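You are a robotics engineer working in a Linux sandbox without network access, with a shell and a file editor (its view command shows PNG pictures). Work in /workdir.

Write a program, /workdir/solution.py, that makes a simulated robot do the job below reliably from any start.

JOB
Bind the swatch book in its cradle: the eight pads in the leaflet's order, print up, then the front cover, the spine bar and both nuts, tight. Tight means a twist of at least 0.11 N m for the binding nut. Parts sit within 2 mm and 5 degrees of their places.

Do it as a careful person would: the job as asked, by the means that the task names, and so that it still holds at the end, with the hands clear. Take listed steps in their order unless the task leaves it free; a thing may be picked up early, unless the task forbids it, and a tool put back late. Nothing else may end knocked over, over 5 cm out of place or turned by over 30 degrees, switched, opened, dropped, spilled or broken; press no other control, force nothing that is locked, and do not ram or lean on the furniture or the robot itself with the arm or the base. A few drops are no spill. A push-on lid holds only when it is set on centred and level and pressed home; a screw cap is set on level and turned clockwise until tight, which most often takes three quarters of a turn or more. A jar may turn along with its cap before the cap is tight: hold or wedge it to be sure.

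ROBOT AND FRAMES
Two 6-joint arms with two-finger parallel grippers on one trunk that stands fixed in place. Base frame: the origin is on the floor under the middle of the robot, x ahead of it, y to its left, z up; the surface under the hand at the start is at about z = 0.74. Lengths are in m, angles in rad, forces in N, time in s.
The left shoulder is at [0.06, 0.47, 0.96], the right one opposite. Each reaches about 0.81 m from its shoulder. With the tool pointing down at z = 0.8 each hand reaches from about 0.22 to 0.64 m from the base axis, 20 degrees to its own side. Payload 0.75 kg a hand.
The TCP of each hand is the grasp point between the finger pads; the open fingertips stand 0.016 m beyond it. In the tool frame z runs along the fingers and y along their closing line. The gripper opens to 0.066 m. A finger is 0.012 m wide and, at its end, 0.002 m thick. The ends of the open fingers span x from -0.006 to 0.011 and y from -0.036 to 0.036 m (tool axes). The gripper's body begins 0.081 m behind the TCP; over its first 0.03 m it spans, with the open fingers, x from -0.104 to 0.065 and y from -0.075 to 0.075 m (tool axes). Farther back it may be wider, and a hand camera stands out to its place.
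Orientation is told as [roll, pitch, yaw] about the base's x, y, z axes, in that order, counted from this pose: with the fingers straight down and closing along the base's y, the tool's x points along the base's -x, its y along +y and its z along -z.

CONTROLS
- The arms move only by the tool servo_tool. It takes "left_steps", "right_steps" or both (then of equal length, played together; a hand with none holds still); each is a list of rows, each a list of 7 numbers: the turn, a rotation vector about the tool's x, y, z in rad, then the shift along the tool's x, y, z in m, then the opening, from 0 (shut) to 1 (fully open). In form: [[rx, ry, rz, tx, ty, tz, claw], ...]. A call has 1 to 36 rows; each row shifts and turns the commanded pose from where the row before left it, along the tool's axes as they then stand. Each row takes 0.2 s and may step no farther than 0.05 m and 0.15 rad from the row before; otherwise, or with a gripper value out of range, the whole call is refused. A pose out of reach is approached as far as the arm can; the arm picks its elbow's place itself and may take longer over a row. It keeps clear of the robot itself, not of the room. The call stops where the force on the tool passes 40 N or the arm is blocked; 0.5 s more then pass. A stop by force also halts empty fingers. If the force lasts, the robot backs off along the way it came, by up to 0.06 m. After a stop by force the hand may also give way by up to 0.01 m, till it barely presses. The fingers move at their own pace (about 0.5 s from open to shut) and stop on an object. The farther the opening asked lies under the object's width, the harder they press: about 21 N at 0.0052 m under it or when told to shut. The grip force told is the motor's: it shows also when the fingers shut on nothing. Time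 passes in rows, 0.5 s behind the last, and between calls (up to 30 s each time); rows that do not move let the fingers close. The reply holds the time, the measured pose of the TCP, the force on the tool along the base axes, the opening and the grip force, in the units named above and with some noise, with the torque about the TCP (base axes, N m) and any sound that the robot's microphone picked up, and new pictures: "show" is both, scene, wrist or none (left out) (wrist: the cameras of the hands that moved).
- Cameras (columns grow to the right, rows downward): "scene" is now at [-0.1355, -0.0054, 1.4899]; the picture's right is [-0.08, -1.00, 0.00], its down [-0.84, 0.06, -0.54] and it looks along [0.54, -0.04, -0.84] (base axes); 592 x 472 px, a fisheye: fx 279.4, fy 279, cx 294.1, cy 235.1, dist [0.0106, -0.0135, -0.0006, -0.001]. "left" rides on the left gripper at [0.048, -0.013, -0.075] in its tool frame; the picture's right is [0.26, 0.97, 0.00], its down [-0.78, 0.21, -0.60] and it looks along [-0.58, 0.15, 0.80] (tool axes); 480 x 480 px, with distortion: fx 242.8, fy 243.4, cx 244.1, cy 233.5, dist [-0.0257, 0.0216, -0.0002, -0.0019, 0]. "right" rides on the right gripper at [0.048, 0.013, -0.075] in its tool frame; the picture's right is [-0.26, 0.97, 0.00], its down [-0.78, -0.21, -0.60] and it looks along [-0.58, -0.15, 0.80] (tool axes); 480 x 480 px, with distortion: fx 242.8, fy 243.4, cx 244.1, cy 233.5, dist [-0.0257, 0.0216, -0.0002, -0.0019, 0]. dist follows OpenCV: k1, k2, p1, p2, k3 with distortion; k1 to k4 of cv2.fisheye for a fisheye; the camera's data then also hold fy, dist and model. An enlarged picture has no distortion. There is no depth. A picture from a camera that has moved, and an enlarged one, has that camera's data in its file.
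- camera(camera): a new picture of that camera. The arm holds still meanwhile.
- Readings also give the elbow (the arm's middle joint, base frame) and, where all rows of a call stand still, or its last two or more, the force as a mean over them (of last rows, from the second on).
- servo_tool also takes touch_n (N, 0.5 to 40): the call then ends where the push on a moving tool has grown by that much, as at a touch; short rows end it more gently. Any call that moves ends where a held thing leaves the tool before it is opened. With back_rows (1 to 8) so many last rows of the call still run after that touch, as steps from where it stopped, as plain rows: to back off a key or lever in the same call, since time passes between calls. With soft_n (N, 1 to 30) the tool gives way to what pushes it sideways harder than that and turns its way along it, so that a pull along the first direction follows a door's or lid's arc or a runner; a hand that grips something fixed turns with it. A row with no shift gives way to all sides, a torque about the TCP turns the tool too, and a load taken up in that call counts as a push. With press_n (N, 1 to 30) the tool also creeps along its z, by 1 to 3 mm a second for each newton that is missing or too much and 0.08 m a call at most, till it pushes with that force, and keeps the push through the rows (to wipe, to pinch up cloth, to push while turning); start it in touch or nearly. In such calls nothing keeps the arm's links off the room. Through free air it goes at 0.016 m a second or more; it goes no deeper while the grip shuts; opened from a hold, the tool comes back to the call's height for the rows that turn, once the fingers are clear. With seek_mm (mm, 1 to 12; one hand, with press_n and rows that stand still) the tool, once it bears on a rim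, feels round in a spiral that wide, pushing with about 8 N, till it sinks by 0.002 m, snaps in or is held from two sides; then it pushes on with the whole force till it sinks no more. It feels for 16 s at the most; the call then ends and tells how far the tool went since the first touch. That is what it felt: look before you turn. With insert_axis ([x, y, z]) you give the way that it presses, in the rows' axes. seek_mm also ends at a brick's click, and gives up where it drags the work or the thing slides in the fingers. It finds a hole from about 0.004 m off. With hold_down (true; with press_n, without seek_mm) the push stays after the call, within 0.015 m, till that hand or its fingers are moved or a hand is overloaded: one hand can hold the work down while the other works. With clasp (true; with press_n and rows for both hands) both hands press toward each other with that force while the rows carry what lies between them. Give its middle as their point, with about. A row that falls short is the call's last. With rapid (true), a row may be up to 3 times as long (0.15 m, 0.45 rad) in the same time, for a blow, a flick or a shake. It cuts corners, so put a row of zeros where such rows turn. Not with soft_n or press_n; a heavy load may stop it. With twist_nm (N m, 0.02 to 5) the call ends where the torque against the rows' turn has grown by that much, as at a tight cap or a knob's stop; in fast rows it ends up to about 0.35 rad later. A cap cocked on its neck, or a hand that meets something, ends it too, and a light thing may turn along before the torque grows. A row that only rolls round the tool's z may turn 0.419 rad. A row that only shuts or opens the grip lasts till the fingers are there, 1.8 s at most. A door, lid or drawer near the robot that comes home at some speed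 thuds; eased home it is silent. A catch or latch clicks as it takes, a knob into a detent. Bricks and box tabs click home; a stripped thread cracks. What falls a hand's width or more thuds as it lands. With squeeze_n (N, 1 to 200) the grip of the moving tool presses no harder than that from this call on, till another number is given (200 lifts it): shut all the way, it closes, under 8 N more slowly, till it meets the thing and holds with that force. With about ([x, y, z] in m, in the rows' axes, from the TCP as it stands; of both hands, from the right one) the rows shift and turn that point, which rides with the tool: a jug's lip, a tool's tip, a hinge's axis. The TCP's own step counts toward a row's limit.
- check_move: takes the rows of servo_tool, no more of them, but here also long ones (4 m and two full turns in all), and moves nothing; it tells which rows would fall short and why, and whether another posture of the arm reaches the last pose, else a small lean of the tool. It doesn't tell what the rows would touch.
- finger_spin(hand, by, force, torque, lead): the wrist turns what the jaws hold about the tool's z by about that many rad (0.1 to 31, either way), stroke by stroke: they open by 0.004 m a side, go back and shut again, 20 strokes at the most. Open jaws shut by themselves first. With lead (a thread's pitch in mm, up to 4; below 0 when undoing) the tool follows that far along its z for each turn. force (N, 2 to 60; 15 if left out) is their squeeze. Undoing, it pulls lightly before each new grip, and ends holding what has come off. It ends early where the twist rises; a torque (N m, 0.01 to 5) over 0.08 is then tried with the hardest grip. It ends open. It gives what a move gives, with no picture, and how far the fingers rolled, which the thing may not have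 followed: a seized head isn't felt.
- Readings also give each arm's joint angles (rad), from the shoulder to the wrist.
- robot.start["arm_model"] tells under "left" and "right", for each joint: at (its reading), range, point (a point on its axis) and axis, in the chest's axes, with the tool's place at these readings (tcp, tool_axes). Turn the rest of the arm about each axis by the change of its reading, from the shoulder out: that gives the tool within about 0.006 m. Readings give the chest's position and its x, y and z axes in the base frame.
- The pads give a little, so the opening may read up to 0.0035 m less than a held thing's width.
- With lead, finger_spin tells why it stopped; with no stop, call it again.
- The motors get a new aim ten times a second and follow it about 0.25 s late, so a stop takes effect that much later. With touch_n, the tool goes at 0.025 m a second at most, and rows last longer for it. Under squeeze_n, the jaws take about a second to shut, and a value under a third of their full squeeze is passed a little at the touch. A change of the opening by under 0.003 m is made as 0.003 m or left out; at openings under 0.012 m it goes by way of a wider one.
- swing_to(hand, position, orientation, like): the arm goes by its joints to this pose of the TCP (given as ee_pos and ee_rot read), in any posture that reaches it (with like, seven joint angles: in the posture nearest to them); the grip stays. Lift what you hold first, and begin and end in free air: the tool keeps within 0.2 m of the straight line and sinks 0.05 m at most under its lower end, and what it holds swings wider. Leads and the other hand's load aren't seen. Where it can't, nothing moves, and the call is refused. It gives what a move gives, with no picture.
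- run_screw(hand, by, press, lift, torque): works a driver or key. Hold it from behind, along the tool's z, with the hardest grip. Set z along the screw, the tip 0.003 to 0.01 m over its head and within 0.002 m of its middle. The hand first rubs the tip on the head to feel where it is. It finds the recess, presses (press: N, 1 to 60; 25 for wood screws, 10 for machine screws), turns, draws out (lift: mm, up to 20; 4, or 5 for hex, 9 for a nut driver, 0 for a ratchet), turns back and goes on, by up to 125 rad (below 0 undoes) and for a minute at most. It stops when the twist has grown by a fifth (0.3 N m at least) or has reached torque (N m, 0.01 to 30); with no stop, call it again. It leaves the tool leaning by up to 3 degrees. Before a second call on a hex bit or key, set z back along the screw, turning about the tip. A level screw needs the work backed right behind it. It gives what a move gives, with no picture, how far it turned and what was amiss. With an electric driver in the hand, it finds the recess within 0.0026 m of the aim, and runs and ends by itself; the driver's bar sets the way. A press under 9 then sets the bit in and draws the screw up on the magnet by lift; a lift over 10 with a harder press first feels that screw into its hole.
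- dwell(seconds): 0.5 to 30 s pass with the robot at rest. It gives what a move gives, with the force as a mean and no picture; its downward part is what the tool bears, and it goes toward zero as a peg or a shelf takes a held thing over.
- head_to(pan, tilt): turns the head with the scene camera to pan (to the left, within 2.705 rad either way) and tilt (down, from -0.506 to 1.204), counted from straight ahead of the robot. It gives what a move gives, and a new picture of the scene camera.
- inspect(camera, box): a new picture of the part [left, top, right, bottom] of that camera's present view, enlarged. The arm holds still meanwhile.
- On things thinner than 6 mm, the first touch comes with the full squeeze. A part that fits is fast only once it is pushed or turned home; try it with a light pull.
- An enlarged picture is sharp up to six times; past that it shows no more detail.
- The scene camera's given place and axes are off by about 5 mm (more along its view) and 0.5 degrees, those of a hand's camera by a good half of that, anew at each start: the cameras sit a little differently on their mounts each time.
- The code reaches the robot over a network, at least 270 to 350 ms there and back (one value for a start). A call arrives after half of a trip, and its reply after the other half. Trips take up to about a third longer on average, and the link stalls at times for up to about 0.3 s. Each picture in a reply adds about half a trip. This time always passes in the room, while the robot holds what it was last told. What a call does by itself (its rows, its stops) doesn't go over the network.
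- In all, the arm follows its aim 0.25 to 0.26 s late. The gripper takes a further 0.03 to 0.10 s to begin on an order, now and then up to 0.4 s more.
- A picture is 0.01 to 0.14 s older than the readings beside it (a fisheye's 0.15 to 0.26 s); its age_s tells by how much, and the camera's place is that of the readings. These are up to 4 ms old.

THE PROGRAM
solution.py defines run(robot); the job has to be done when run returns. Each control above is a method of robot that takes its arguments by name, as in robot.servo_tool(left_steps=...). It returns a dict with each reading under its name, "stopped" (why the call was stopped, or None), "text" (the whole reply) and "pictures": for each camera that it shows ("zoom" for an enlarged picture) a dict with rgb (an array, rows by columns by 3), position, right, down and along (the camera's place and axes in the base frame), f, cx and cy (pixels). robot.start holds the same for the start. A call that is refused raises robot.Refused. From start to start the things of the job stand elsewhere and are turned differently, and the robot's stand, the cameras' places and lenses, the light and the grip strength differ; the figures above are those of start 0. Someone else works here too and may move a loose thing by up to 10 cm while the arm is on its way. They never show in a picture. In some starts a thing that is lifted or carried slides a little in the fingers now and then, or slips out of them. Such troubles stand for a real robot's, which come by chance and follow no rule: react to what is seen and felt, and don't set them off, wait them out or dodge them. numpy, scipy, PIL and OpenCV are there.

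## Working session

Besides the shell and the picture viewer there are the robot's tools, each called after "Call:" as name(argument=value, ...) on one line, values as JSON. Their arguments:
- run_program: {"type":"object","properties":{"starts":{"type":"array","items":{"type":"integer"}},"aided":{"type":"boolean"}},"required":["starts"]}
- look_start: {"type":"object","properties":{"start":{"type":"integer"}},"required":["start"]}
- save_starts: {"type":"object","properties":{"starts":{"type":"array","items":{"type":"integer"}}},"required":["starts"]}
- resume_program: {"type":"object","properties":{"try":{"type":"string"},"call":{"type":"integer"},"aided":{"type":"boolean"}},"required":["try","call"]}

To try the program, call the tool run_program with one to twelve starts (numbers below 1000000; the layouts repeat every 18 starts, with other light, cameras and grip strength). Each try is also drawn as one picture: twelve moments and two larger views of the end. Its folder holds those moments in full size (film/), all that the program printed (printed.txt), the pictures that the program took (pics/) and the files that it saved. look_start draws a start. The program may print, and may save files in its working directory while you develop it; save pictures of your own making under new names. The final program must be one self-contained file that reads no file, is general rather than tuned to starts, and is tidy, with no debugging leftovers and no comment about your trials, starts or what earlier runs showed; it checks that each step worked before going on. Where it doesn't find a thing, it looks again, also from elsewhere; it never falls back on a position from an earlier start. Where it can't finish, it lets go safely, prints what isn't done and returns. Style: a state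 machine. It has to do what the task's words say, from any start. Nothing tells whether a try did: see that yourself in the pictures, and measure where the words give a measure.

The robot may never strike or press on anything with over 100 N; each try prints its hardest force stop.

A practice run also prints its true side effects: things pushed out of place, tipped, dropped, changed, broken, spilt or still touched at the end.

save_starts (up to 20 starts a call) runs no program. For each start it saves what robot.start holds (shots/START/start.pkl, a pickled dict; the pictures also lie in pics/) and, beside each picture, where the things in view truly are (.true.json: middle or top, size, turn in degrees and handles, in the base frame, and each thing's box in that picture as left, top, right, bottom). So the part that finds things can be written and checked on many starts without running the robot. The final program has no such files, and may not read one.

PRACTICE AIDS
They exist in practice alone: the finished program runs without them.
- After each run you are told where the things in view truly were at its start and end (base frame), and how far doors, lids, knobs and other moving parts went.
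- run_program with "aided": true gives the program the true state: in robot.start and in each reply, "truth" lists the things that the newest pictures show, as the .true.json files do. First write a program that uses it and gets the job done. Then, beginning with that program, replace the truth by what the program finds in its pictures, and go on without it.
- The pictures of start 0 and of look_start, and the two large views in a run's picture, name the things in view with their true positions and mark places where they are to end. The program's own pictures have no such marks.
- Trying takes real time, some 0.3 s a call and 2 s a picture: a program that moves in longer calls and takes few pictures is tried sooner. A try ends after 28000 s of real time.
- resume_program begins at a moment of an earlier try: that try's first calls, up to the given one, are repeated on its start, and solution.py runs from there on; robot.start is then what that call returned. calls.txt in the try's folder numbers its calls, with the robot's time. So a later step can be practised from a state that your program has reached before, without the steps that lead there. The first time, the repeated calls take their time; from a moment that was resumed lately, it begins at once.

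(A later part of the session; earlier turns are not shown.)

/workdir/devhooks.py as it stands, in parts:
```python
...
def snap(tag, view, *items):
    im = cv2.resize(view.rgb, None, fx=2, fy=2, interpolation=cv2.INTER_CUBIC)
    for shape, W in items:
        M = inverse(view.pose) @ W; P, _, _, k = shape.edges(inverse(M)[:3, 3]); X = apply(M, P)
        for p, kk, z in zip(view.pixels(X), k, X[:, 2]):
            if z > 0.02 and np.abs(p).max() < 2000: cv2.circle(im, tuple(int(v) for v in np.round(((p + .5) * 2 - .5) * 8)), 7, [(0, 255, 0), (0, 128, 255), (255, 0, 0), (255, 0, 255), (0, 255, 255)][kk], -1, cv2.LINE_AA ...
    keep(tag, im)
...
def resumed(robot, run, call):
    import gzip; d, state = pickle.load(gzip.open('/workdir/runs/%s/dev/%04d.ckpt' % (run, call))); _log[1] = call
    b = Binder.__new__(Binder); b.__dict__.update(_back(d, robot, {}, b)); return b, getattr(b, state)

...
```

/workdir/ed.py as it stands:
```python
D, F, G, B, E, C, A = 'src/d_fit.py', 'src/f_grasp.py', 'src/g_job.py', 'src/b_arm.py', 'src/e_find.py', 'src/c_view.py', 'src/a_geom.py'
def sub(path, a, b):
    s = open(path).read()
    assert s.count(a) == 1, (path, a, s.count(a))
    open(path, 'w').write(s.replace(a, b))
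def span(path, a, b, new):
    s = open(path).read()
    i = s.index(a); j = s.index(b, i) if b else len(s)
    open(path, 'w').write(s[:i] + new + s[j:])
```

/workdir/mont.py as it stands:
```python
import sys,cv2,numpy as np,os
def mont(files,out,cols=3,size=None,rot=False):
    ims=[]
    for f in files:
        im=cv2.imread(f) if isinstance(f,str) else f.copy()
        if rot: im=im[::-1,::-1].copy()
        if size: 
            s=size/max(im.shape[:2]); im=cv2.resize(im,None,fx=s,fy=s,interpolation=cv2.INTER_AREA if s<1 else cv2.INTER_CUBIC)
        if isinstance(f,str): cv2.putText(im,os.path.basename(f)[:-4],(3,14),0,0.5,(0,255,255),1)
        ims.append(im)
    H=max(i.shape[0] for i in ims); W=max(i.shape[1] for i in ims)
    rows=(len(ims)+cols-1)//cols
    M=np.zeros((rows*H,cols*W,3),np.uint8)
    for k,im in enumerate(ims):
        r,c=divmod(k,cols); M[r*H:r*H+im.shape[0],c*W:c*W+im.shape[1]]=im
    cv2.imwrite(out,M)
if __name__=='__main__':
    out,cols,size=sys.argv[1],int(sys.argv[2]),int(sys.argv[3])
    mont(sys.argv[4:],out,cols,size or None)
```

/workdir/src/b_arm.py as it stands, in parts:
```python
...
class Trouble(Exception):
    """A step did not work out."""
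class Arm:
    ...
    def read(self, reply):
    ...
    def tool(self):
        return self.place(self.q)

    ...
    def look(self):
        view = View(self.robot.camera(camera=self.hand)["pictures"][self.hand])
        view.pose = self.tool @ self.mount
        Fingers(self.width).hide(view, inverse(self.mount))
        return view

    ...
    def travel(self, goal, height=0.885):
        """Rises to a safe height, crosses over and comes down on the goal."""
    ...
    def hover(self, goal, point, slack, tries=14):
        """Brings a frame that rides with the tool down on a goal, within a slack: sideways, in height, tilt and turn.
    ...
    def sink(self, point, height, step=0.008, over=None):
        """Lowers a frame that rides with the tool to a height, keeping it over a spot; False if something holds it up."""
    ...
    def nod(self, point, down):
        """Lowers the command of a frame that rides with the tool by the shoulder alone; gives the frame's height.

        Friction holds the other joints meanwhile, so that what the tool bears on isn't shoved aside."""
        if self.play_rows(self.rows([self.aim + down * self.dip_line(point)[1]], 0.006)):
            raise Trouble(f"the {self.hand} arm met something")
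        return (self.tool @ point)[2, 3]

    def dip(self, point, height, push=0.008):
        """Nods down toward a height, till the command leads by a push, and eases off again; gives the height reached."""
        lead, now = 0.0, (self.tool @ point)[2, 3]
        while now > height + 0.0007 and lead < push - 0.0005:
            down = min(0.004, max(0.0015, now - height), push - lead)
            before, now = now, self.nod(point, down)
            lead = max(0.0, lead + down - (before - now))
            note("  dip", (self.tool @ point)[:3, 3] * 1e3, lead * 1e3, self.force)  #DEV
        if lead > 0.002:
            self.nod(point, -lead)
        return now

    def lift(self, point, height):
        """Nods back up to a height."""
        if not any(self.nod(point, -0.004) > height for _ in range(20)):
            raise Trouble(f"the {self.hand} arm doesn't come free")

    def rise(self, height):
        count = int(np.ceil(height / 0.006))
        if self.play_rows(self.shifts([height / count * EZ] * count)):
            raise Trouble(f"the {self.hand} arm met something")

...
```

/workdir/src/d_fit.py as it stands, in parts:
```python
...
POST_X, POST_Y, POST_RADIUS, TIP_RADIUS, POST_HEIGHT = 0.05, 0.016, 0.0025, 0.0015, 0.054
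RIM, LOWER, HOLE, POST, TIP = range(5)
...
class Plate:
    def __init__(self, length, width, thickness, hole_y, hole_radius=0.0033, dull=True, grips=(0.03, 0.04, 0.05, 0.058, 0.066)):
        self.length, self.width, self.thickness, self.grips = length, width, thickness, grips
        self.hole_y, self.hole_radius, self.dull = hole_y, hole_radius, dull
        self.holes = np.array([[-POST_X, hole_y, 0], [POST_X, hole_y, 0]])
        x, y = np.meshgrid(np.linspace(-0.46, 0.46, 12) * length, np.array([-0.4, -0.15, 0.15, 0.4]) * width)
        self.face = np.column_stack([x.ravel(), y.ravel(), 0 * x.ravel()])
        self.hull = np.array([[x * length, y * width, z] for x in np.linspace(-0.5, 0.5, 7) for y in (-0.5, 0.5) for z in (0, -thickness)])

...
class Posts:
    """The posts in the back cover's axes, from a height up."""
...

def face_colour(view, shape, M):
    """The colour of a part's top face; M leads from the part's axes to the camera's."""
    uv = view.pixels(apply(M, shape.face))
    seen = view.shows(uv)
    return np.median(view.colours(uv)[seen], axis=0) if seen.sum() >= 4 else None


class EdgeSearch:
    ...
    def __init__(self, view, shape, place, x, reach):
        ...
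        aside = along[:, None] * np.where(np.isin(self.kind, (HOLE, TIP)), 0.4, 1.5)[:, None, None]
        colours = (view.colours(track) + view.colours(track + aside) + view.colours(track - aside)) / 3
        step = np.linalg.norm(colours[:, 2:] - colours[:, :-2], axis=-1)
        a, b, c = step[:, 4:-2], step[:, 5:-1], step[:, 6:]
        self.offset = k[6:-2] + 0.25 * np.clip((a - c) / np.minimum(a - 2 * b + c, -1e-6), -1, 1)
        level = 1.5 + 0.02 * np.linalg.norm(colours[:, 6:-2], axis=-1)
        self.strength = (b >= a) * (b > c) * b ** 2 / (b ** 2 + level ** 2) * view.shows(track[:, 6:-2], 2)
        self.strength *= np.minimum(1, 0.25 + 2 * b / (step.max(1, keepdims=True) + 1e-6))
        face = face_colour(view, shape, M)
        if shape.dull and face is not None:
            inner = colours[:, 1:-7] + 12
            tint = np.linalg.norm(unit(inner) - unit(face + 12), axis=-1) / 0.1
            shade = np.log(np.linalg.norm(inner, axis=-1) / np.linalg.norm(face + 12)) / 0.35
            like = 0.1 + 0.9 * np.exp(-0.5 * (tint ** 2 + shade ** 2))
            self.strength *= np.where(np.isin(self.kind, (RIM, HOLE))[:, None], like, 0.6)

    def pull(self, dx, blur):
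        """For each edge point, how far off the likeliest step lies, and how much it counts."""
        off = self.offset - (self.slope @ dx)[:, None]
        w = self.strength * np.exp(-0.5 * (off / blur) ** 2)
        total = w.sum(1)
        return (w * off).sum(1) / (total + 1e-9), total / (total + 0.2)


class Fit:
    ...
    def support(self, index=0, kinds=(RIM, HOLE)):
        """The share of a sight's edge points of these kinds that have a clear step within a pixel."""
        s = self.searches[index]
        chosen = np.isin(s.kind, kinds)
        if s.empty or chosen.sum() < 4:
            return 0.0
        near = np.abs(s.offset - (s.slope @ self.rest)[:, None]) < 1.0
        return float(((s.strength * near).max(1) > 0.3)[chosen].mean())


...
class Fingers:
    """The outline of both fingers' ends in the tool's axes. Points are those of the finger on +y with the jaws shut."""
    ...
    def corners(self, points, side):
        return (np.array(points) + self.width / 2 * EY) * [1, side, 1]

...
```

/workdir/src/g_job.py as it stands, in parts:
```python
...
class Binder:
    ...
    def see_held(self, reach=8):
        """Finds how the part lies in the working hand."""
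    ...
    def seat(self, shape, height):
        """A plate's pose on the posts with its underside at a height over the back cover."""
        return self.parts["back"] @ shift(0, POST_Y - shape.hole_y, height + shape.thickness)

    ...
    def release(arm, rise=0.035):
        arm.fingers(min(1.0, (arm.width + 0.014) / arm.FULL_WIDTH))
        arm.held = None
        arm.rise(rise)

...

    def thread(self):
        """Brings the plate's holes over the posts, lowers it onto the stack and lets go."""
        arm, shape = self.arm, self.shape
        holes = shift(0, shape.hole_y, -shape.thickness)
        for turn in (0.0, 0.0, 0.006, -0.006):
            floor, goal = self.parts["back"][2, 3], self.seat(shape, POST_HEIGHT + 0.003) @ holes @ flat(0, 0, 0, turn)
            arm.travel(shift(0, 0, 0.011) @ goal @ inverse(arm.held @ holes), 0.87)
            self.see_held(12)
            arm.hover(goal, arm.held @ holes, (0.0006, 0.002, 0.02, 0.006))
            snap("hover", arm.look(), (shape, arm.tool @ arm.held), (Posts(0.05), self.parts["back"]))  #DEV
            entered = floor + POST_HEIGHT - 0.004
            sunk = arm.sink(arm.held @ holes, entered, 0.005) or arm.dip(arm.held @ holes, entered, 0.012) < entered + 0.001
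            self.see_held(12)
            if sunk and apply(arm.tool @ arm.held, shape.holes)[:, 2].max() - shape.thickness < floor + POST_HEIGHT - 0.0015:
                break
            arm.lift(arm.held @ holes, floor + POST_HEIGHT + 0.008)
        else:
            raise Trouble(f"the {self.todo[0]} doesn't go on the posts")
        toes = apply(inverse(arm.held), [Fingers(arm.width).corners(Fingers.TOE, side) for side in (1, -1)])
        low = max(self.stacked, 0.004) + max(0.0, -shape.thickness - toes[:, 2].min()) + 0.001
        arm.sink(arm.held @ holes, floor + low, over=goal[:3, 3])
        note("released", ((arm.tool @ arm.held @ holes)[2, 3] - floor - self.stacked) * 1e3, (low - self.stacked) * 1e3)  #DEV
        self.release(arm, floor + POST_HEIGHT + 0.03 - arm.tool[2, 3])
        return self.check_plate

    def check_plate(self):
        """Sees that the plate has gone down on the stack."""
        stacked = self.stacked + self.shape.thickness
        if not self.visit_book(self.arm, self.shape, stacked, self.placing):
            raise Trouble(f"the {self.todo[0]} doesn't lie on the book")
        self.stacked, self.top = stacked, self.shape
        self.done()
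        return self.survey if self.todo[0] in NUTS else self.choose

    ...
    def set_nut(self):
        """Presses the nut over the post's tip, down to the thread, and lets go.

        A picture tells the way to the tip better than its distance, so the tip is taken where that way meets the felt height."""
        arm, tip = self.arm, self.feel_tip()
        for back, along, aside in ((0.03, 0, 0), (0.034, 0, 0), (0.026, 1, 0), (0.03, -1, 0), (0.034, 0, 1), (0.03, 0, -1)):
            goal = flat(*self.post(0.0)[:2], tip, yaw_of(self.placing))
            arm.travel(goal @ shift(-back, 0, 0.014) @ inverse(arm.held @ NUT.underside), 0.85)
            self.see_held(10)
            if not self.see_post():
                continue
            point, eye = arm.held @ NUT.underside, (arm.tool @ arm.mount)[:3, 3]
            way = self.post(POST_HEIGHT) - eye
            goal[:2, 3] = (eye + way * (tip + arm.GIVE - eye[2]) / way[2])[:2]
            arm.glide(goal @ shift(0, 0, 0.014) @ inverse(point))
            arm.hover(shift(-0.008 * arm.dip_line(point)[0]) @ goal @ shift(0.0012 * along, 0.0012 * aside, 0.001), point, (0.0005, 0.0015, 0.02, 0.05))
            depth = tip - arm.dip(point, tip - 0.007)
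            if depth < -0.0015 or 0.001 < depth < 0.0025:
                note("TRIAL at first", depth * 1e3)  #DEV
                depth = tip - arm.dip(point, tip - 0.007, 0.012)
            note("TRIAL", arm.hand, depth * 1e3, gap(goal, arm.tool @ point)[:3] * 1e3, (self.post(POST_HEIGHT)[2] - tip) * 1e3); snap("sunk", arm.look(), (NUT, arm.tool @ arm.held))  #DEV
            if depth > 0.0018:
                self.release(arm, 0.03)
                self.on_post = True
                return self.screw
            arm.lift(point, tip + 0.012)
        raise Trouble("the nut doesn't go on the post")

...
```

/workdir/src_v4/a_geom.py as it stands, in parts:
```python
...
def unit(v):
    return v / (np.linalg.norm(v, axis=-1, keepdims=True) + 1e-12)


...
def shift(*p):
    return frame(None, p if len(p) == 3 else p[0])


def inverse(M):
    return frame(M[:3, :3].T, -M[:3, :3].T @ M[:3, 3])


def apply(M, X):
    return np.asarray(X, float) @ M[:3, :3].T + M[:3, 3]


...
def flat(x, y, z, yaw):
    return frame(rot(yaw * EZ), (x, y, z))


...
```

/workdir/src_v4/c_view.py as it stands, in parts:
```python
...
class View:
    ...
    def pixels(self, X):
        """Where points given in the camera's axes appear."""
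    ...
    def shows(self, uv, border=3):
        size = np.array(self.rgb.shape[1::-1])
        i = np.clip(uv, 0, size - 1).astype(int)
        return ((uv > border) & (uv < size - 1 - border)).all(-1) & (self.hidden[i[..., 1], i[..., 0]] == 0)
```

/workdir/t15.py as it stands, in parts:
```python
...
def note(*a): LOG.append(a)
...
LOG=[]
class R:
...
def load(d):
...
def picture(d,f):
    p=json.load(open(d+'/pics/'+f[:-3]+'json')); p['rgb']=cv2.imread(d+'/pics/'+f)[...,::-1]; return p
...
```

View /workdir/tmp/a.jpg

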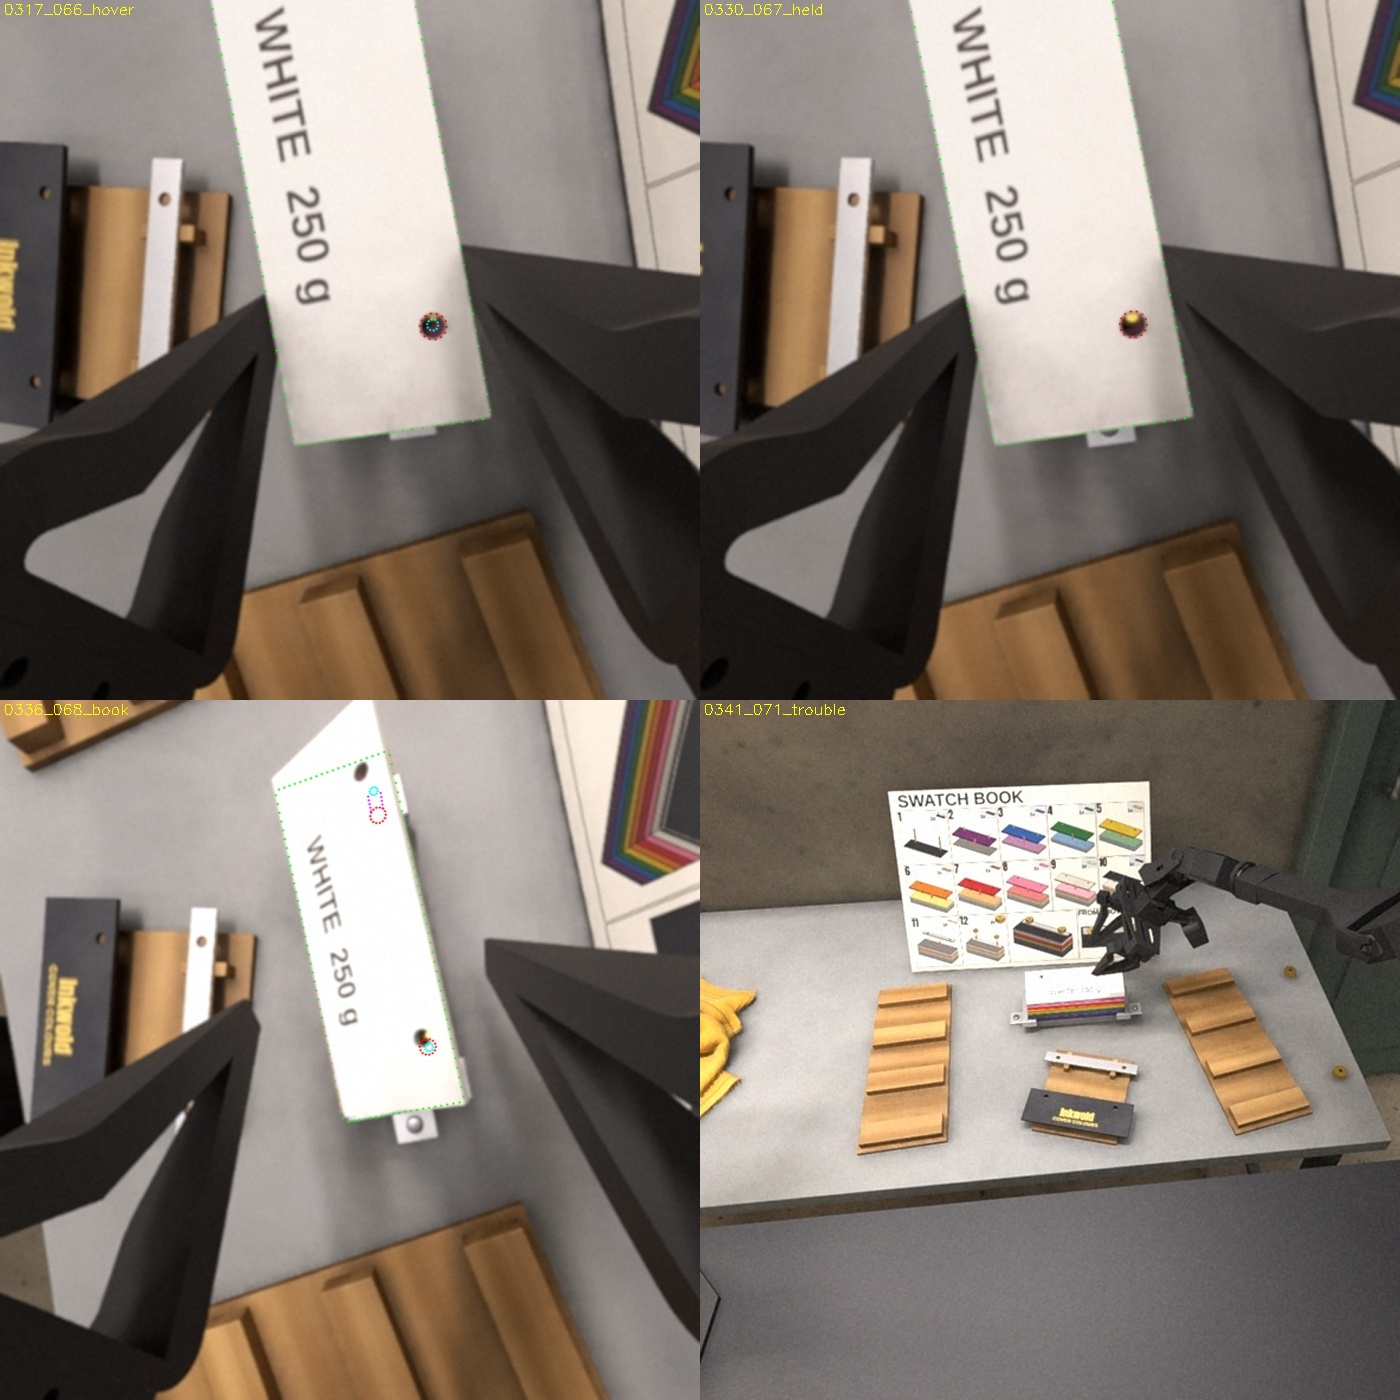

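```bash
cd /workdir; cat > t17.py <<'EOF'
import glob,re,numpy as np
rows=[]
for f in sorted(glob.glob('runs/04[234]_start*/log.txt')):
    L=open(f).read().splitlines()
    i=0
    while i<len(L):
        if '== thread' in L[i]:
            name=re.search(r"\['(\w+)'",L[i]).group(1); j=i+1
            while j<len(L) and ' == ' not in L[j]: j+=1
            blk=L[i:j]; rel=[l for l in blk if 'released' in l]
            nd=sum('  dip' in l for l in blk); held=sum(' held ' in l for l in blk)
            leads=[float(l.split()[-1]) for l in blk if '  sink' in l]
            if rel:
                a,b=map(float,rel[0].split()[-2:])
                rows.append((f[5:16],L[i].split()[0],name,held,nd,a,b,max(leads,default=0)))
            i=j
        else: i+=1
print(len(rows))
for r in rows:
    if r[3]>2 or r[4]>0 or r[5]-r[6]>1.5 or r[7]>4: print(r)
print('bar',[(round(r[5],1),round(r[6],1)) for r in rows if r[2]=='bar'])
print('cover',[(round(r[5],1),round(r[6],1)) for r in rows if r[2]=='cover'])
EOF
python3 t17.py
```

```text
228
('043_start56', '194', 'orange', 2, 0, 6.824, 5.167, 5.973)
('043_start57', '367', 'cover', 2, 0, 5.875, 4.524, 5.287)
('043_start57', '397', 'bar', 2, 4, 8.336, 8.538, 7.687)
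('043_start58', '139', 'green', 2, 2, 7.751, 7.067, 5.491)
('043_start58', '304', 'white', 2, 0, 5.163, 4.484, 5.66)
('043_start58', '360', 'bar', 4, 0, 7.644, 3.953, 7.4)
('043_start60', '208', 'orange', 2, 0, 4.732, 3.766, 5.144)
('043_start62', '142', 'green', 4, 5, 8.404, 8.223, 6.392)
('043_start62', '371', 'cover', 2, 0, 3.432, 2.541, 5.226)
('043_start65', '164', 'green', 2, 0, 8.983, 7.911, 5.301)
('043_start65', '213', 'yellow', 2, 0, 9.273, 7.428, 5.511)
('043_start65', '264', 'orange', 2, 0, 1.48, 6.457, 4.045)
('043_start65', '352', 'pink', 2, 0, 8.182, 7.493, 4.006)
('043_start65', '469', 'bar', 4, 0, 5.391, 5.643, 1.666)
('043_start66', '64', 'purple', 2, 1, 8.565, 9.565, 6.347)
('043_start66', '213', 'red', 2, 0, 4.414, 3.595, 5.826)
('043_start66', '333', 'bar', 2, 0, 2.478, 1.0, 5.419)
('043_start69', '202', 'yellow', 2, 0, 8.625, 7.392, 6.078)
('043_start69', '319', 'pink', 2, 0, 7.165, 5.803, 5.303)
('043_start69', '349', 'white', 2, 0, 9.23, 8.22, 5.731)
('043_start69', '401', 'bar', 2, 0, 5.26, 2.327, 6.434)
('043_start70', '364', 'bar', 4, 0, 4.033, 5.494, 0.9454)
('044_start73', '330', 'bar', 2, 1, 4.997, 4.942, 5.594)
('044_start77', '129', 'green', 2, 0, 7.534, 6.053, 5.442)
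('044_start77', '204', 'orange', 2, 0, 7.914, 6.478, 5.201)
('044_start77', '273', 'pink', 2, 0, 7.63, 6.991, 5.822)
('044_start80', '300', 'cover', 4, 0, 2.81, 3.47, 2.725)
('044_start82', '305', 'cover', 8, 27, 5.89, 5.234, 6.389)
('044_start83', '106', 'blue', 2, 0, 8.938, 7.349, 5.457)
('044_start83', '172', 'green', 2, 0, 9.296, 5.811, 7.517)
('044_start83', '218', 'yellow', 2, 0, 7.626, 6.642, 5.612)
('044_start83', '269', 'orange', 2, 0, 9.54, 7.507, 5.336)
('044_start83', '445', 'bar', 2, 0, 5.634, 4.18, 5.267)
('044_start85', '95', 'blue', 4, 0, 3.516, 3.694, 2.494)
('044_start85', '311', 'white', 2, 5, 16.25, 5.536, 7.555)
('044_start88', '103', 'blue', 2, 0, 5.116, 2.967, 5.163)
('044_start88', '142', 'green', 2, 0, 3.708, 2.746, 5.894)
('044_start89', '124', 'green', 2, 0, 5.035, 4.345, 4.436)
('044_start89', '159', 'yellow', 4, 0, 3.562, 3.452, 3.938)
('044_start89', '351', 'bar', 4, 0, 4.585, 3.998, 0.7411)
bar [(3.2, 3.4), (2.9, 3.5), (6.2, 7.1), (8.3, 8.5), (7.6, 4.0), (4.2, 3.8), (0.8, 1.0), (5.4, 5.6), (2.5, 1.0), (5.3, 2.3), (4.0, 5.5), (6.8, 6.4), (5.0, 4.9), (6.4, 6.3), (5.7, 6.3), (5.3, 5.9), (3.4, 4.5), (5.6, 4.2), (4.5, 5.4), (4.6, 4.0)]
cover [(7.7, 8.3), (7.5, 7.2), (9.6, 9.7), (7.9, 9.2), (7.6, 8.6), (6.8, 8.1), (9.1, 9.6), (11.3, 10.9), (12.0, 11.6), (4.7, 5.8), (2.1, 3.2), (3.3, 3.3), (4.6, 4.8), (5.9, 4.5), (5.4, 5.3), (3.5, 3.1), (3.4, 2.5), (5.0, 5.3), (1.1, 1.6), (5.5, 6.1), (2.0, 2.6), (4.7, 4.1), (1.5, 2.2), (3.8, 3.8), (4.9, 4.4), (2.8, 3.5), (5.9, 5.2), (5.7, 6.4), (4.2, 3.6), (4.8, 4.1)]
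```

```bash
cd /workdir; awk '$1>=297 && $1<=400' runs/044_start82/log.txt | grep -v "grasp " | cut -c1-150 | head -90; echo; awk '$1>=360 && $1<=385' runs/043_start58/log.txt | cut -c1-150 | head -22
```

```text
 297   hover [ 2.69  0.25  1.46 -9.64 -2.05  0.67]
 298   hover [ -0.06  -0.1   -0.26 -10.72  -1.18   0.63]
 299 down left [ 0.13 -0.16 -0.15  3.22  1.55  1.35] 1  None
 300   sink [326.22 124.77 759.69] 0
 301   sink [326.71 124.47 758.97] 0.9108
 302   sink [326.39 124.62 757.39] 0.5358
 303 width 0.0513
 305 held left [ 0.04  0.86  0.19 -7.78 -8.13  0.05] 1  None
 305 == thread ['cover'] t=684 real=656
 307 held left [ 0.16 -0.21  0.35 31.24  2.13 -0.07] 0.9286  None
 308   hover [-3.92  0.75 -4.33  4.87  9.75 -2.82]
 309   hover [ 0.44 -1.02  0.23  5.1   9.58  0.86]
 310   hover [-0.02  0.26 -0.59  5.59  9.14 -1.85]
 312   sink [521.14  51.37 820.15] 0
 313   sink [521.32  51.21 820.14] 1.415
 314   sink [521.49  51.04 820.27] 2.968
 315   sink [522.13  51.   820.27] 4.484
 316   sink [522.74  50.82 820.36] 6.088
 318   dip [521.94  50.81 820.21] 2.103 [-4.7  2.3  6. ]
 319   dip [521.77  50.9  820.16] 4.157 [-2.8  0.3  6. ]
 320   dip [521.79  50.84 820.15] 6.199 [1.  0.3 7.2]
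 321   dip [521.85  50.81 819.96] 8.048 [-7.9  4.9  8.5]
 322   dip [522.    50.65 819.81] 9.75 [-8.7  4.4 11.2]
 323   dip [522.01  50.56 819.85] 11.49 [-2.5  3.3 10.9]
 324   dip [522.02  50.8  819.59] 11.75 [-4.1  2.9 11. ]
 326 held left [ 0.    0.11  0.08 12.27 11.91  1.5 ] 0.9464  None
 336 held left [ 0.    0.06  0.22 -1.82 -2.73 -1.83] 0.8761  None
 337   hover [-0.93  0.64  0.41  0.6  -0.24 -0.33]
 338   hover [-0.21  0.01  0.43  1.35 -1.11 -4.21]
 340   sink [521.34  51.54 820.36] 0.2818
 341   sink [521.73  51.28 820.4 ] 1.897
 342   sink [522.61  51.24 820.49] 3.587
 343   sink [522.89  51.19 820.41] 5.171
 345   dip [522.95  51.14 820.39] 2.284 [ 1.1 -0.7  6.3]
 346   dip [522.86  51.13 820.38] 4.557 [-8.7  4.2  6.3]
 347   dip [521.93  51.14 820.37] 6.82 [-8.5  5.1  7.9]
 348   dip [522.53  51.03 820.42] 9.126 [-4.   2.8  9.5]
 349   dip [522.66  51.   820.36] 11.37 [-7.1  4.6 10.4]
 350   dip [522.22  50.91 819.85] 11.49 [-6.   3.3  9.7]
 351   dip [522.22  50.91 819.85] 12 [-6.1  3.6 11. ]
 353 held left [-0.35  0.14 -0.53 -6.65 -0.58  8.01] 0.9571  None
 364 held left [ 0.25 -0.11  0.7  23.81  3.65 -3.73] 0.9457  None
 365   hover [  2.13   0.05   2.    -3.44 -10.05   5.89]
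 366   hover [-0.66  0.21 -0.3   0.06  4.78 -4.1 ]
 367   hover [-0.75 -0.45 -1.56  0.63  4.75 -4.41]
 368   hover [ 0.33 -0.18 -0.19  1.94 -3.97  4.36]
 370   sink [520.84  51.62 820.61] 0.3124
 371   sink [521.26  51.09 820.27] 1.726
 372   sink [521.68  50.93 820.38] 3.352
 373   sink [521.92  51.04 820.09] 4.645
 374   sink [522.42  50.56 820.45] 6.389
 376   dip [522.4   50.67 820.34] 2.232 [-1.   0.6  5.4]
 377   dip [522.4   50.55 820.26] 4.383 [-1.2  1.   9.4]
 378   dip [522.21  50.54 820.11] 6.383 [-4.   2.5  7.6]
 379   dip [522.38  50.51 820.06] 8.333 [ 2.2 -1.1  8.5]
 380   dip [522.49  50.4  820.01] 10.23 [-0.9  0.6  9.4]
 381   dip [522.77  50.42 820.04] 12.03 [-2.6  2.3 10.7]
 383 held left [ -0.32  -0.04  -0.86 -24.    -5.53   3.13] 0.9464  None
 394 held left [ 0.34  0.16  1.08 18.93  5.68 -3.89] 0.9449  None
 395   hover [ 0.83 -0.13  2.14 -4.1   0.05  4.16]
 396   hover [-0.41  0.29 -0.61 -5.58 -1.23  3.52]
 398   sink [521.64  50.77 821.62] 0.896
 399   sink [521.41  50.75 819.75] 1.481
 400   sink [521.72  50.71 819.86] 2.794

 360 held right [-0.2   0.89  0.96 -1.27 10.66 -1.42] 0.9107  None
 360 == thread ['bar'] t=759 real=723
 362 held right [ 0.04  0.05  0.02  5.14 -5.36 -1.19] 0.9107  None
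 363   hover [0.62 0.48 0.51 4.06 3.48 1.16]
 364   hover [-0.49  0.59 -0.95  3.81  3.75  2.1 ]
 365   hover [-0.33  0.39 -0.21  4.08  4.33  0.76]
 367   sink [575.03 -64.03 817.1 ] 0.8062
 368   sink [575.06 -63.78 814.71] 0.5184
 369 held right [ 0.42  0.06  0.25 -3.79 46.85 -2.02] 0.9107  None
 381 held right [ -0.28   0.     0.26   6.35 -39.79   1.88] 0.9107  None
 382   hover [ 1.62 -0.71  0.06 -0.7   3.86 -0.4 ]
 383   hover [-0.05 -0.44 -1.34 -0.87  3.14 -2.03]
 385   sink [574.83 -64.02 816.86] 0
```

```bash
cd /workdir; awk '$1>=400 && $1<=420' runs/044_start82/log.txt | grep -v "grasp " | cut -c1-150 | head -30; grep "book left" runs/044_start82/log.txt | tail -3 | cut -c1-150; rm tmp/a.jpg; python3 mont.py tmp/a.jpg 2 600 runs/044_start82/dev/0311*hover.jpg runs/044_start82/dev/0326*held.jpg runs/044_start82/dev/0353*held.jpg  $(ls runs/044_start82/dev/*book.jpg | awk -F/ '$4<"0300"' | tail -1)
```

```text
 400   sink [521.72  50.71 819.86] 2.794
 401   sink [522.14  50.43 819.73] 3.887
 402   sink [522.81  50.06 819.85] 5.208
 404   dip [522.68  50.11 819.93] 1.815 [-2.4  2.   6.2]
 405   dip [522.57  50.02 819.83] 3.534 [-3.8  2.2  6.7]
 406   dip [522.63  49.95 819.85] 5.276 [-1.4  1.7  6. ]
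 407   dip [522.59  49.89 819.99] 7.157 [ 3.9 -1.7  7.9]
 408   dip [522.5   49.93 819.84] 8.891 [-6.4  3.4  8.9]
 409   dip [522.51  49.92 819.81] 10.59 [-1.2  0.7  8.8]
 410   dip [520.82  49.54 813.97] 6.162 [ 1.2 -1.   5.2]
 412 held left [ -0.25  -0.09   2.12   1.76 -63.54   3.83] 0.8845  None
 413   sink [520.67  49.78 815.72] 1.601
 414   sink [520.7   49.8  815.61] 3.157
 415   sink [520.47  49.84 814.75] 3.879
 416   sink [520.54  49.82 814.  ] 4.331
 416 released 5.89 5.234
 418 == check_plate ['cover'] t=837 real=1022
 420 book left [ 2.43  0.66 -1.83 -0.08 -2.68  1.35  0.07 -0.94 -1.27  2.96 -6.06  0.13] [1.0] [1.0, 0.9375]
 420 == choose_plate ['bar'] t=839 real=1023
 420 == pick ['bar'] t=839 real=1023
 446 book left [ 0.38 -0.49 -2.11 -1.95 -0.42 -0.71 -0.26 -0.34 -0.48 -0.36  2.76  1.66] [1.0, 0.8859649122807017] [0.9, 0.5]
 496 book left [-0.28 -0.72 -1.78 -0.23 -0.59  1.42 -0.14 -0.05 -0.15  0.17  0.08 -0.56] [1.0, 0.8051948051948052] []
1038 book left [-0.61 -0.28 -1.09  0.02 -2.12 -6.28  0.04 -0.17 -0.17  0.04 -0.24 -0.62] [1.0, 0.7702702702702703] []
```

View /workdir/tmp/a.jpg

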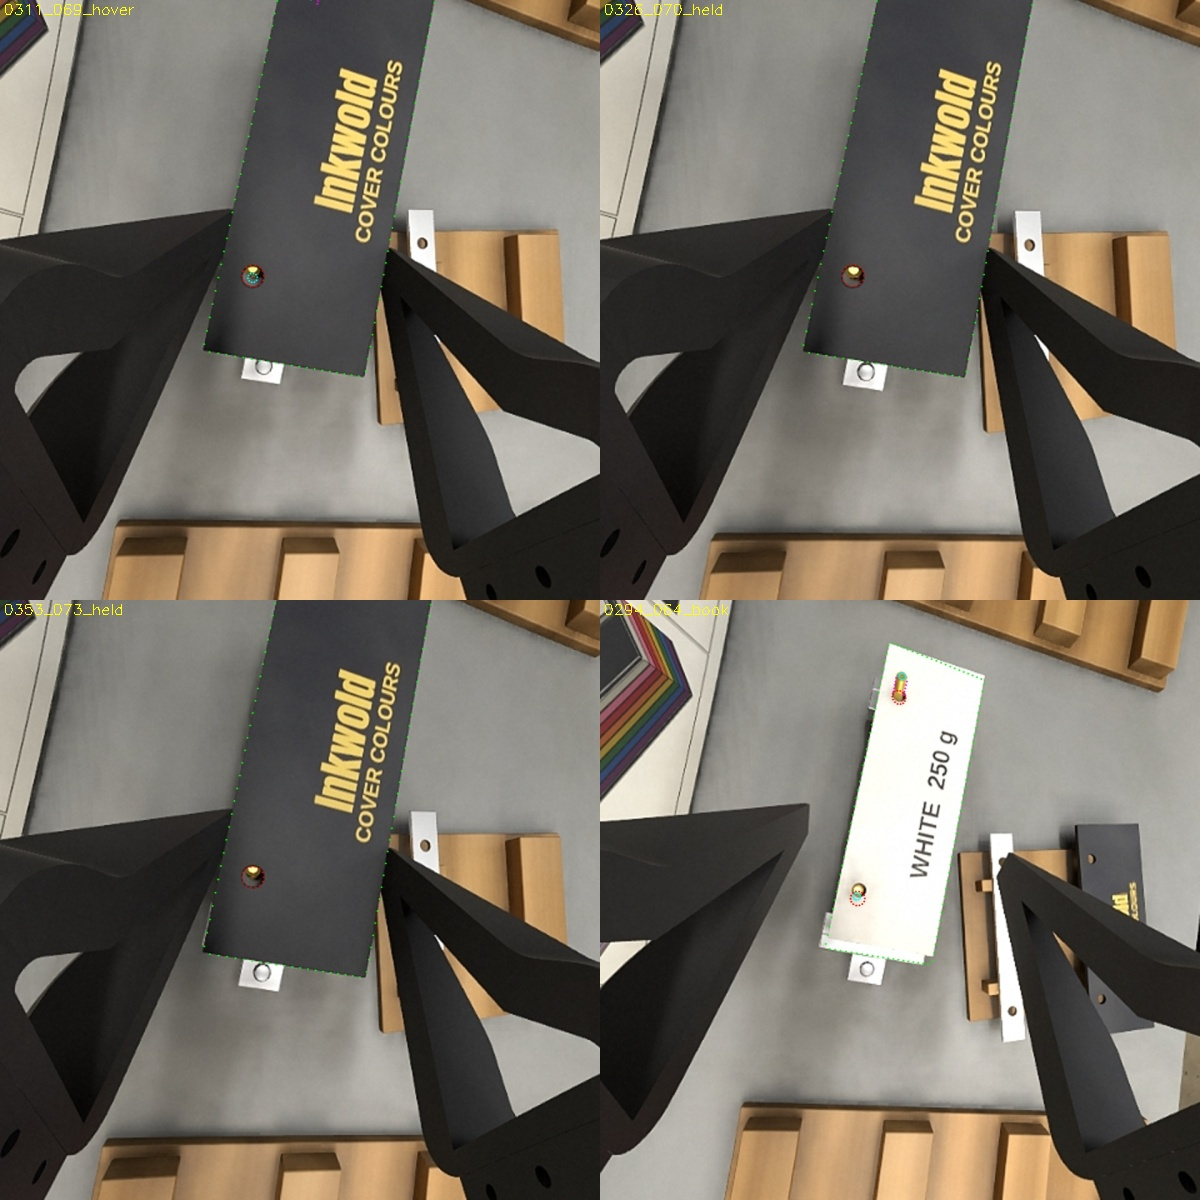

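```bash
cd /workdir; cp -r src src_v5; cat t15.py | head -40; ls runs/044_start81/pics | sed -n '60,72p'; python3 - <<'EOF'
import pickle,numpy as np
s=pickle.load(open('shots/0/start.pkl','rb'))
for h in ('left','right'): print(np.array(s['arm_model'][h]['range']).round(2).tolist())
EOF
grep -h "book" runs/044_start*/log.txt | grep '\[\]$' | awk -F'[][]' '{print $4}' | awk -F, '{printf "%.2f/%.2f ", $1,$2}'
```

```text
# offline replay of the looks at the finished stack
import sys,re,glob,json,gzip,pickle,os
src=sys.argv[1]
exec(''.join(open(f).read() for f in sorted(glob.glob(src+'/*.py')))+open('devhooks.py').read())
def note(*a): LOG.append(a)
SN=[]
_snap=snap
def keep(tag,im): SN.append(im)
LOG=[]
class R:
    def camera(s,camera): return {'pictures':{camera:s.pic}}
def load(d):
    calls=[l.split() for l in open(d+'/calls.txt')]
    pics=sorted([f for f in os.listdir(d+'/pics') if f.endswith('png')],key=lambda f:int(f.split('_')[0]))[3:]
    rec=np.loadtxt(d+'/rec.txt'); P={};Q={};i=j=0; last={}
    for c in calls:
        n=int(c[0])
        if c[3] in('camera','inspect','head_to'): P[n]=pics[i]; i+=1; Q[n]=dict(last)
        elif c[3] in('servo_tool','swing_to'): last['left' if rec[j,0] else 'right']=rec[j,1:7]; j+=1
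    return P,Q
def picture(d,f):
    p=json.load(open(d+'/pics/'+f[:-3]+'json')); p['rgb']=cv2.imread(d+'/pics/'+f)[...,::-1]; return p
if __name__=='__main__':
  for d in sorted(glob.glob('runs/043_*')):
    P,Q=load(d); L=open(d+'/log.txt').read().splitlines(); r=R(); b=None; n=0
    for k,l in enumerate(L):
        c=int(l.split()[0])
        if '== set_nut' in l:
            b,_=resumed(r,d[5:],c); n=0; tip=None
        elif '==' in l: b=None
        if b is None: continue
        arm=b.arm
        if ' touch ' in l: tip=b.post(POST_HEIGHT)[2]+float(l.split()[-1])/1e3; b0=b.parts['back']
        if re.match(r' *\d+ book ',l) and n<6:
            n+=1
            arm.q=Q[c][arm.hand]; r.pic=picture(d,P[c]); LOG.clear()
            ok=b.see_book(arm,b.top,b.stacked,[NUTS[b.todo[0]]])
            eye=(arm.tool@arm.mount)[:3,3]; p=b.post(POST_HEIGHT); p2=eye+(p-eye)*(tip-eye[2])/(p[2]-eye[2])
            tr=next(x for x in L[k:] if 'TRIAL' in x); dp=[x for x in L[k:L.index(tr,k)] if 'dip' in x][-1]
            at=np.array(re.search(r'\[(.*?)\]',dp).group(1).split(),float); dep=float(tr.split()[3])
078_right.png
085_right.json
085_right.png
087_right.json
087_right.png
092_right.json
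092_right.png
096_right.json
096_right.png
108_right.json
108_right.png
112_left.json
112_left.png
[[-3.05, 3.05], [-1.82, 1.22], [0.0, 0.0], [0.03, 3.11], [-3.05, 3.05], [-1.83, 2.2], [-3.05, 3.05]]
[[-3.05, 3.05], [-1.82, 1.22], [0.0, 0.0], [0.03, 3.11], [-3.05, 3.05], [-1.83, 2.2], [-3.05, 3.05]]
1.00/0.97 1.00/0.90 1.00/0.92 1.00/0.97 0.92/1.00 0.98/0.95 1.00/0.92 1.00/0.91 1.00/1.00 1.00/0.81 1.00/0.88 1.00/0.77 1.00/0.90 1.00/0.76 1.00/0.97 1.00/0.81 0.98/0.97 1.00/0.97 1.00/0.96 1.00/0.84 1.00/0.95 
```

```bash
cd /workdir; cat > e22.py <<'EOF'
from ed import *
# --- glare
sub(D, '''def face_colour(view, shape, M):
    """The colour of a part's top face; M leads from the part's axes to the camera's."""
    uv = view.pixels(apply(M, shape.face))
    seen = view.shows(uv)
    return np.median(view.colours(uv)[seen], axis=0) if seen.sum() >= 4 else None
''', '''def face_colour(view, shape, M, near=None):
    """The colour of a part's top face, as a whole or near some points of it; M leads from the part's axes to the camera's."""
    uv = view.pixels(apply(M, shape.face))
    seen = view.shows(uv)
    if seen.sum() < 4:
        return None
    colours = view.colours(uv)[seen]
    return np.median(colours if near is None else colours[np.argsort(np.abs(near[:, :1] - shape.face[seen, 0]))[:, :10]], axis=-2)
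''')
span(D, "        face = face_colour(view, shape, M)\n", "    def pull(", '''        self.glare = colours[:, np.abs(k) <= 3].min((1, 2)) > 245
        face = face_colour(view, shape, M)
        if shape.dull and face is not None:
            inner, like = colours[:, 1:-7] + 12, 0.0
            for colour in (face + 12, face_colour(view, shape, M, P)[:, None] + 12):
                tint = np.linalg.norm(unit(inner) - unit(colour), axis=-1) / 0.1
                shade = np.log(np.linalg.norm(inner, axis=-1) / np.linalg.norm(colour, axis=-1)) / 0.35
                like = np.maximum(like, 0.1 + 0.9 * np.exp(-0.5 * (tint ** 2 + shade ** 2)))
            self.strength *= np.where(np.isin(self.kind, (RIM, HOLE))[:, None], like, 0.6)

''')
sub(D, '''that have a clear step within a pixel."""
        s = self.searches[index]
        chosen = np.isin(s.kind, kinds)
        if s.empty or chosen.sum() < 4:
            return 0.0
''', '''that have a clear step within a pixel, apart from those in glare."""
        s = self.searches[index]
        chosen = None if s.empty else np.isin(s.kind, kinds) & ~(s.glare & (s.kind == RIM))
        if s.empty or chosen.sum() < 4:
            return 0.0
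''')
# --- dip and lift
sub(B, '''        if lead > 0.002:
            self.nod(point, -lead)
        return now
''', '''        return min(now, self.nod(point, -lead)) if lead > 0.002 else now
''')
span(B, "    def lift(self", "    def rise(", '''    def lift(self, point, height, floor=0.0):
        """Nods back up to a height. Eases off and gives False where the frame is held down, or sinks under a floor after all."""
        start = now = (self.tool @ point)[2, 3]
        pulled = 0.0
        while now < height:
            if now < floor or pulled - (now - start) > 0.036:
                self.nod(point, pulled)
                return False
            now, pulled = self.nod(point, -0.004), pulled + 0.004
            note("  lift", now * 1e3, (pulled - (now - start)) * 1e3)  #DEV
        return True

''')
sub(G, '''            if depth > 0.0018:
                self.release(arm, 0.03)
                self.on_post = True
                return self.screw
            arm.lift(point, tip + 0.012)
''', '''            if depth > 0.0018 or not arm.lift(point, tip + 0.012, tip - 0.0018):
                self.release(arm, 0.03)
                self.on_post = True
                return self.screw
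''')
span(G, "    def thread(self):", "    def check_plate(", '''    def lower(self, goal):
        """Lowers the plate from a pose of its holes over the posts till the fingers are just over the stack; False if it doesn't get there."""
        arm, shape, floor = self.arm, self.shape, self.parts["back"][2, 3]
        entered = floor + POST_HEIGHT - 0.004
        sunk = arm.sink(arm.held @ shape.underside, entered, 0.005) or arm.dip(arm.held @ shape.underside, entered, 0.012) < entered + 0.001
        self.see_held(12)
        if not sunk or apply(arm.tool @ arm.held, shape.holes)[:, 2].max() - shape.thickness > entered + 0.0025:
            return False
        toes = apply(inverse(arm.held), [Fingers(arm.width).corners(Fingers.TOE, side) for side in (1, -1)])
        low = floor + max(self.stacked, 0.004) + max(0.0, -shape.thickness - toes[:, 2].min()) + 0.001
        arm.sink(arm.held @ shape.underside, low, over=goal[:3, 3])
        note("released", ((arm.tool @ arm.held @ shape.underside)[2, 3] - floor - self.stacked) * 1e3, (low - floor - self.stacked) * 1e3)  #DEV
        return (arm.tool @ arm.held @ shape.underside)[2, 3] < max(low + 0.005, entered - 0.004)

    def thread(self):
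        """Brings the plate's holes over the posts, lowers it onto the stack and lets go. Later tries aim a little farther, nearer or aside."""
        arm, shape = self.arm, self.shape
        ahead, tips = np.sign(arm.held[2, 0]), self.parts["back"][2, 3] + POST_HEIGHT
        for along, aside in ((0, 0), (0, 0), (1, 0), (0, 1), (0, -1), (-1, 0)):
            goal = self.seat(shape, POST_HEIGHT + 0.003) @ shape.underside @ flat(0.0014 * along * ahead, 0.0007 * aside, 0, 0.01 * aside * ahead)
            arm.travel(shift(0, 0, 0.011) @ goal @ inverse(arm.held @ shape.underside), 0.87)
            self.see_held(12)
            arm.hover(goal, arm.held @ shape.underside, (0.0006, 0.002, 0.02, 0.006))
            snap("hover", arm.look(), (shape, arm.tool @ arm.held), (Posts(0.05), self.parts["back"]))  #DEV
            if self.lower(goal) or not arm.lift(arm.held @ shape.underside, tips + 0.008):
                self.release(arm, tips + 0.03 - arm.tool[2, 3])
                return self.check_plate
        raise Trouble(f"the {self.todo[0]} doesn't go on the posts")

''')
sub(D, '''        self.holes = np.array([[-POST_X, hole_y, 0], [POST_X, hole_y, 0]])
''', '''        self.holes, self.underside = np.array([[-POST_X, hole_y, 0], [POST_X, hole_y, 0]]), shift(0, hole_y, -thickness)
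''')
EOF
PYTHONPATH=. python3 e22.py
cat > t18.py <<'EOF'
# replay of see_held in 76
import sys; sys.argv=['x','src']
s=open('t15.py').read().split("if __name__")[0]; exec(s)
d='runs/044_start76'; P,Q=load(d); r=R()
for ck,cs in ((162,[164]),(197,[199,205]),(234,[236]),(264,[266]),(297,[299,306]),(336,[338,345])):
    b,_=resumed(r,d[5:],ck); arm=b.arm
    for c in cs:
        arm.q=Q[c][arm.hand]; r.pic=picture(d,P[c]); LOG.clear()
        try: b.see_held(12)
        except Trouble as t: print(t)
        print(c,*LOG[0])
EOF
python3 t18.py
```

```text
164 held right [0.05 0.   0.19 2.16 2.4  0.49] 0.9172077922077922  None
199 held right [ 0.08  0.08 -0.04 -0.57  0.82 -0.73] 0.9464285714285714  None
205 held right [ 0.02  0.03  0.05  1.5   0.74 -0.58] 1.0  None
236 held right [ -0.01  -0.11  -2.49  15.78 -61.31   2.6 ] 0.9464285714285714  None
266 held right [ 0.08  0.05 -0.22  0.29 -3.3   0.06] 0.8959627329192548  None
299 held right [ 0.03  0.08 -0.06 -1.96 -1.87 -0.07] 0.9285714285714286  None
306 held right [-0.    0.05  0.34 -3.9   6.85 -0.01] 1.0  None
338 held right [ 0.03  0.07  0.03 -2.43  0.   -0.17] 0.9285714285714286  None
345 held right [ 0.07 -0.    1.06  1.24 24.76  0.31] 0.9821428571428572  None
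```

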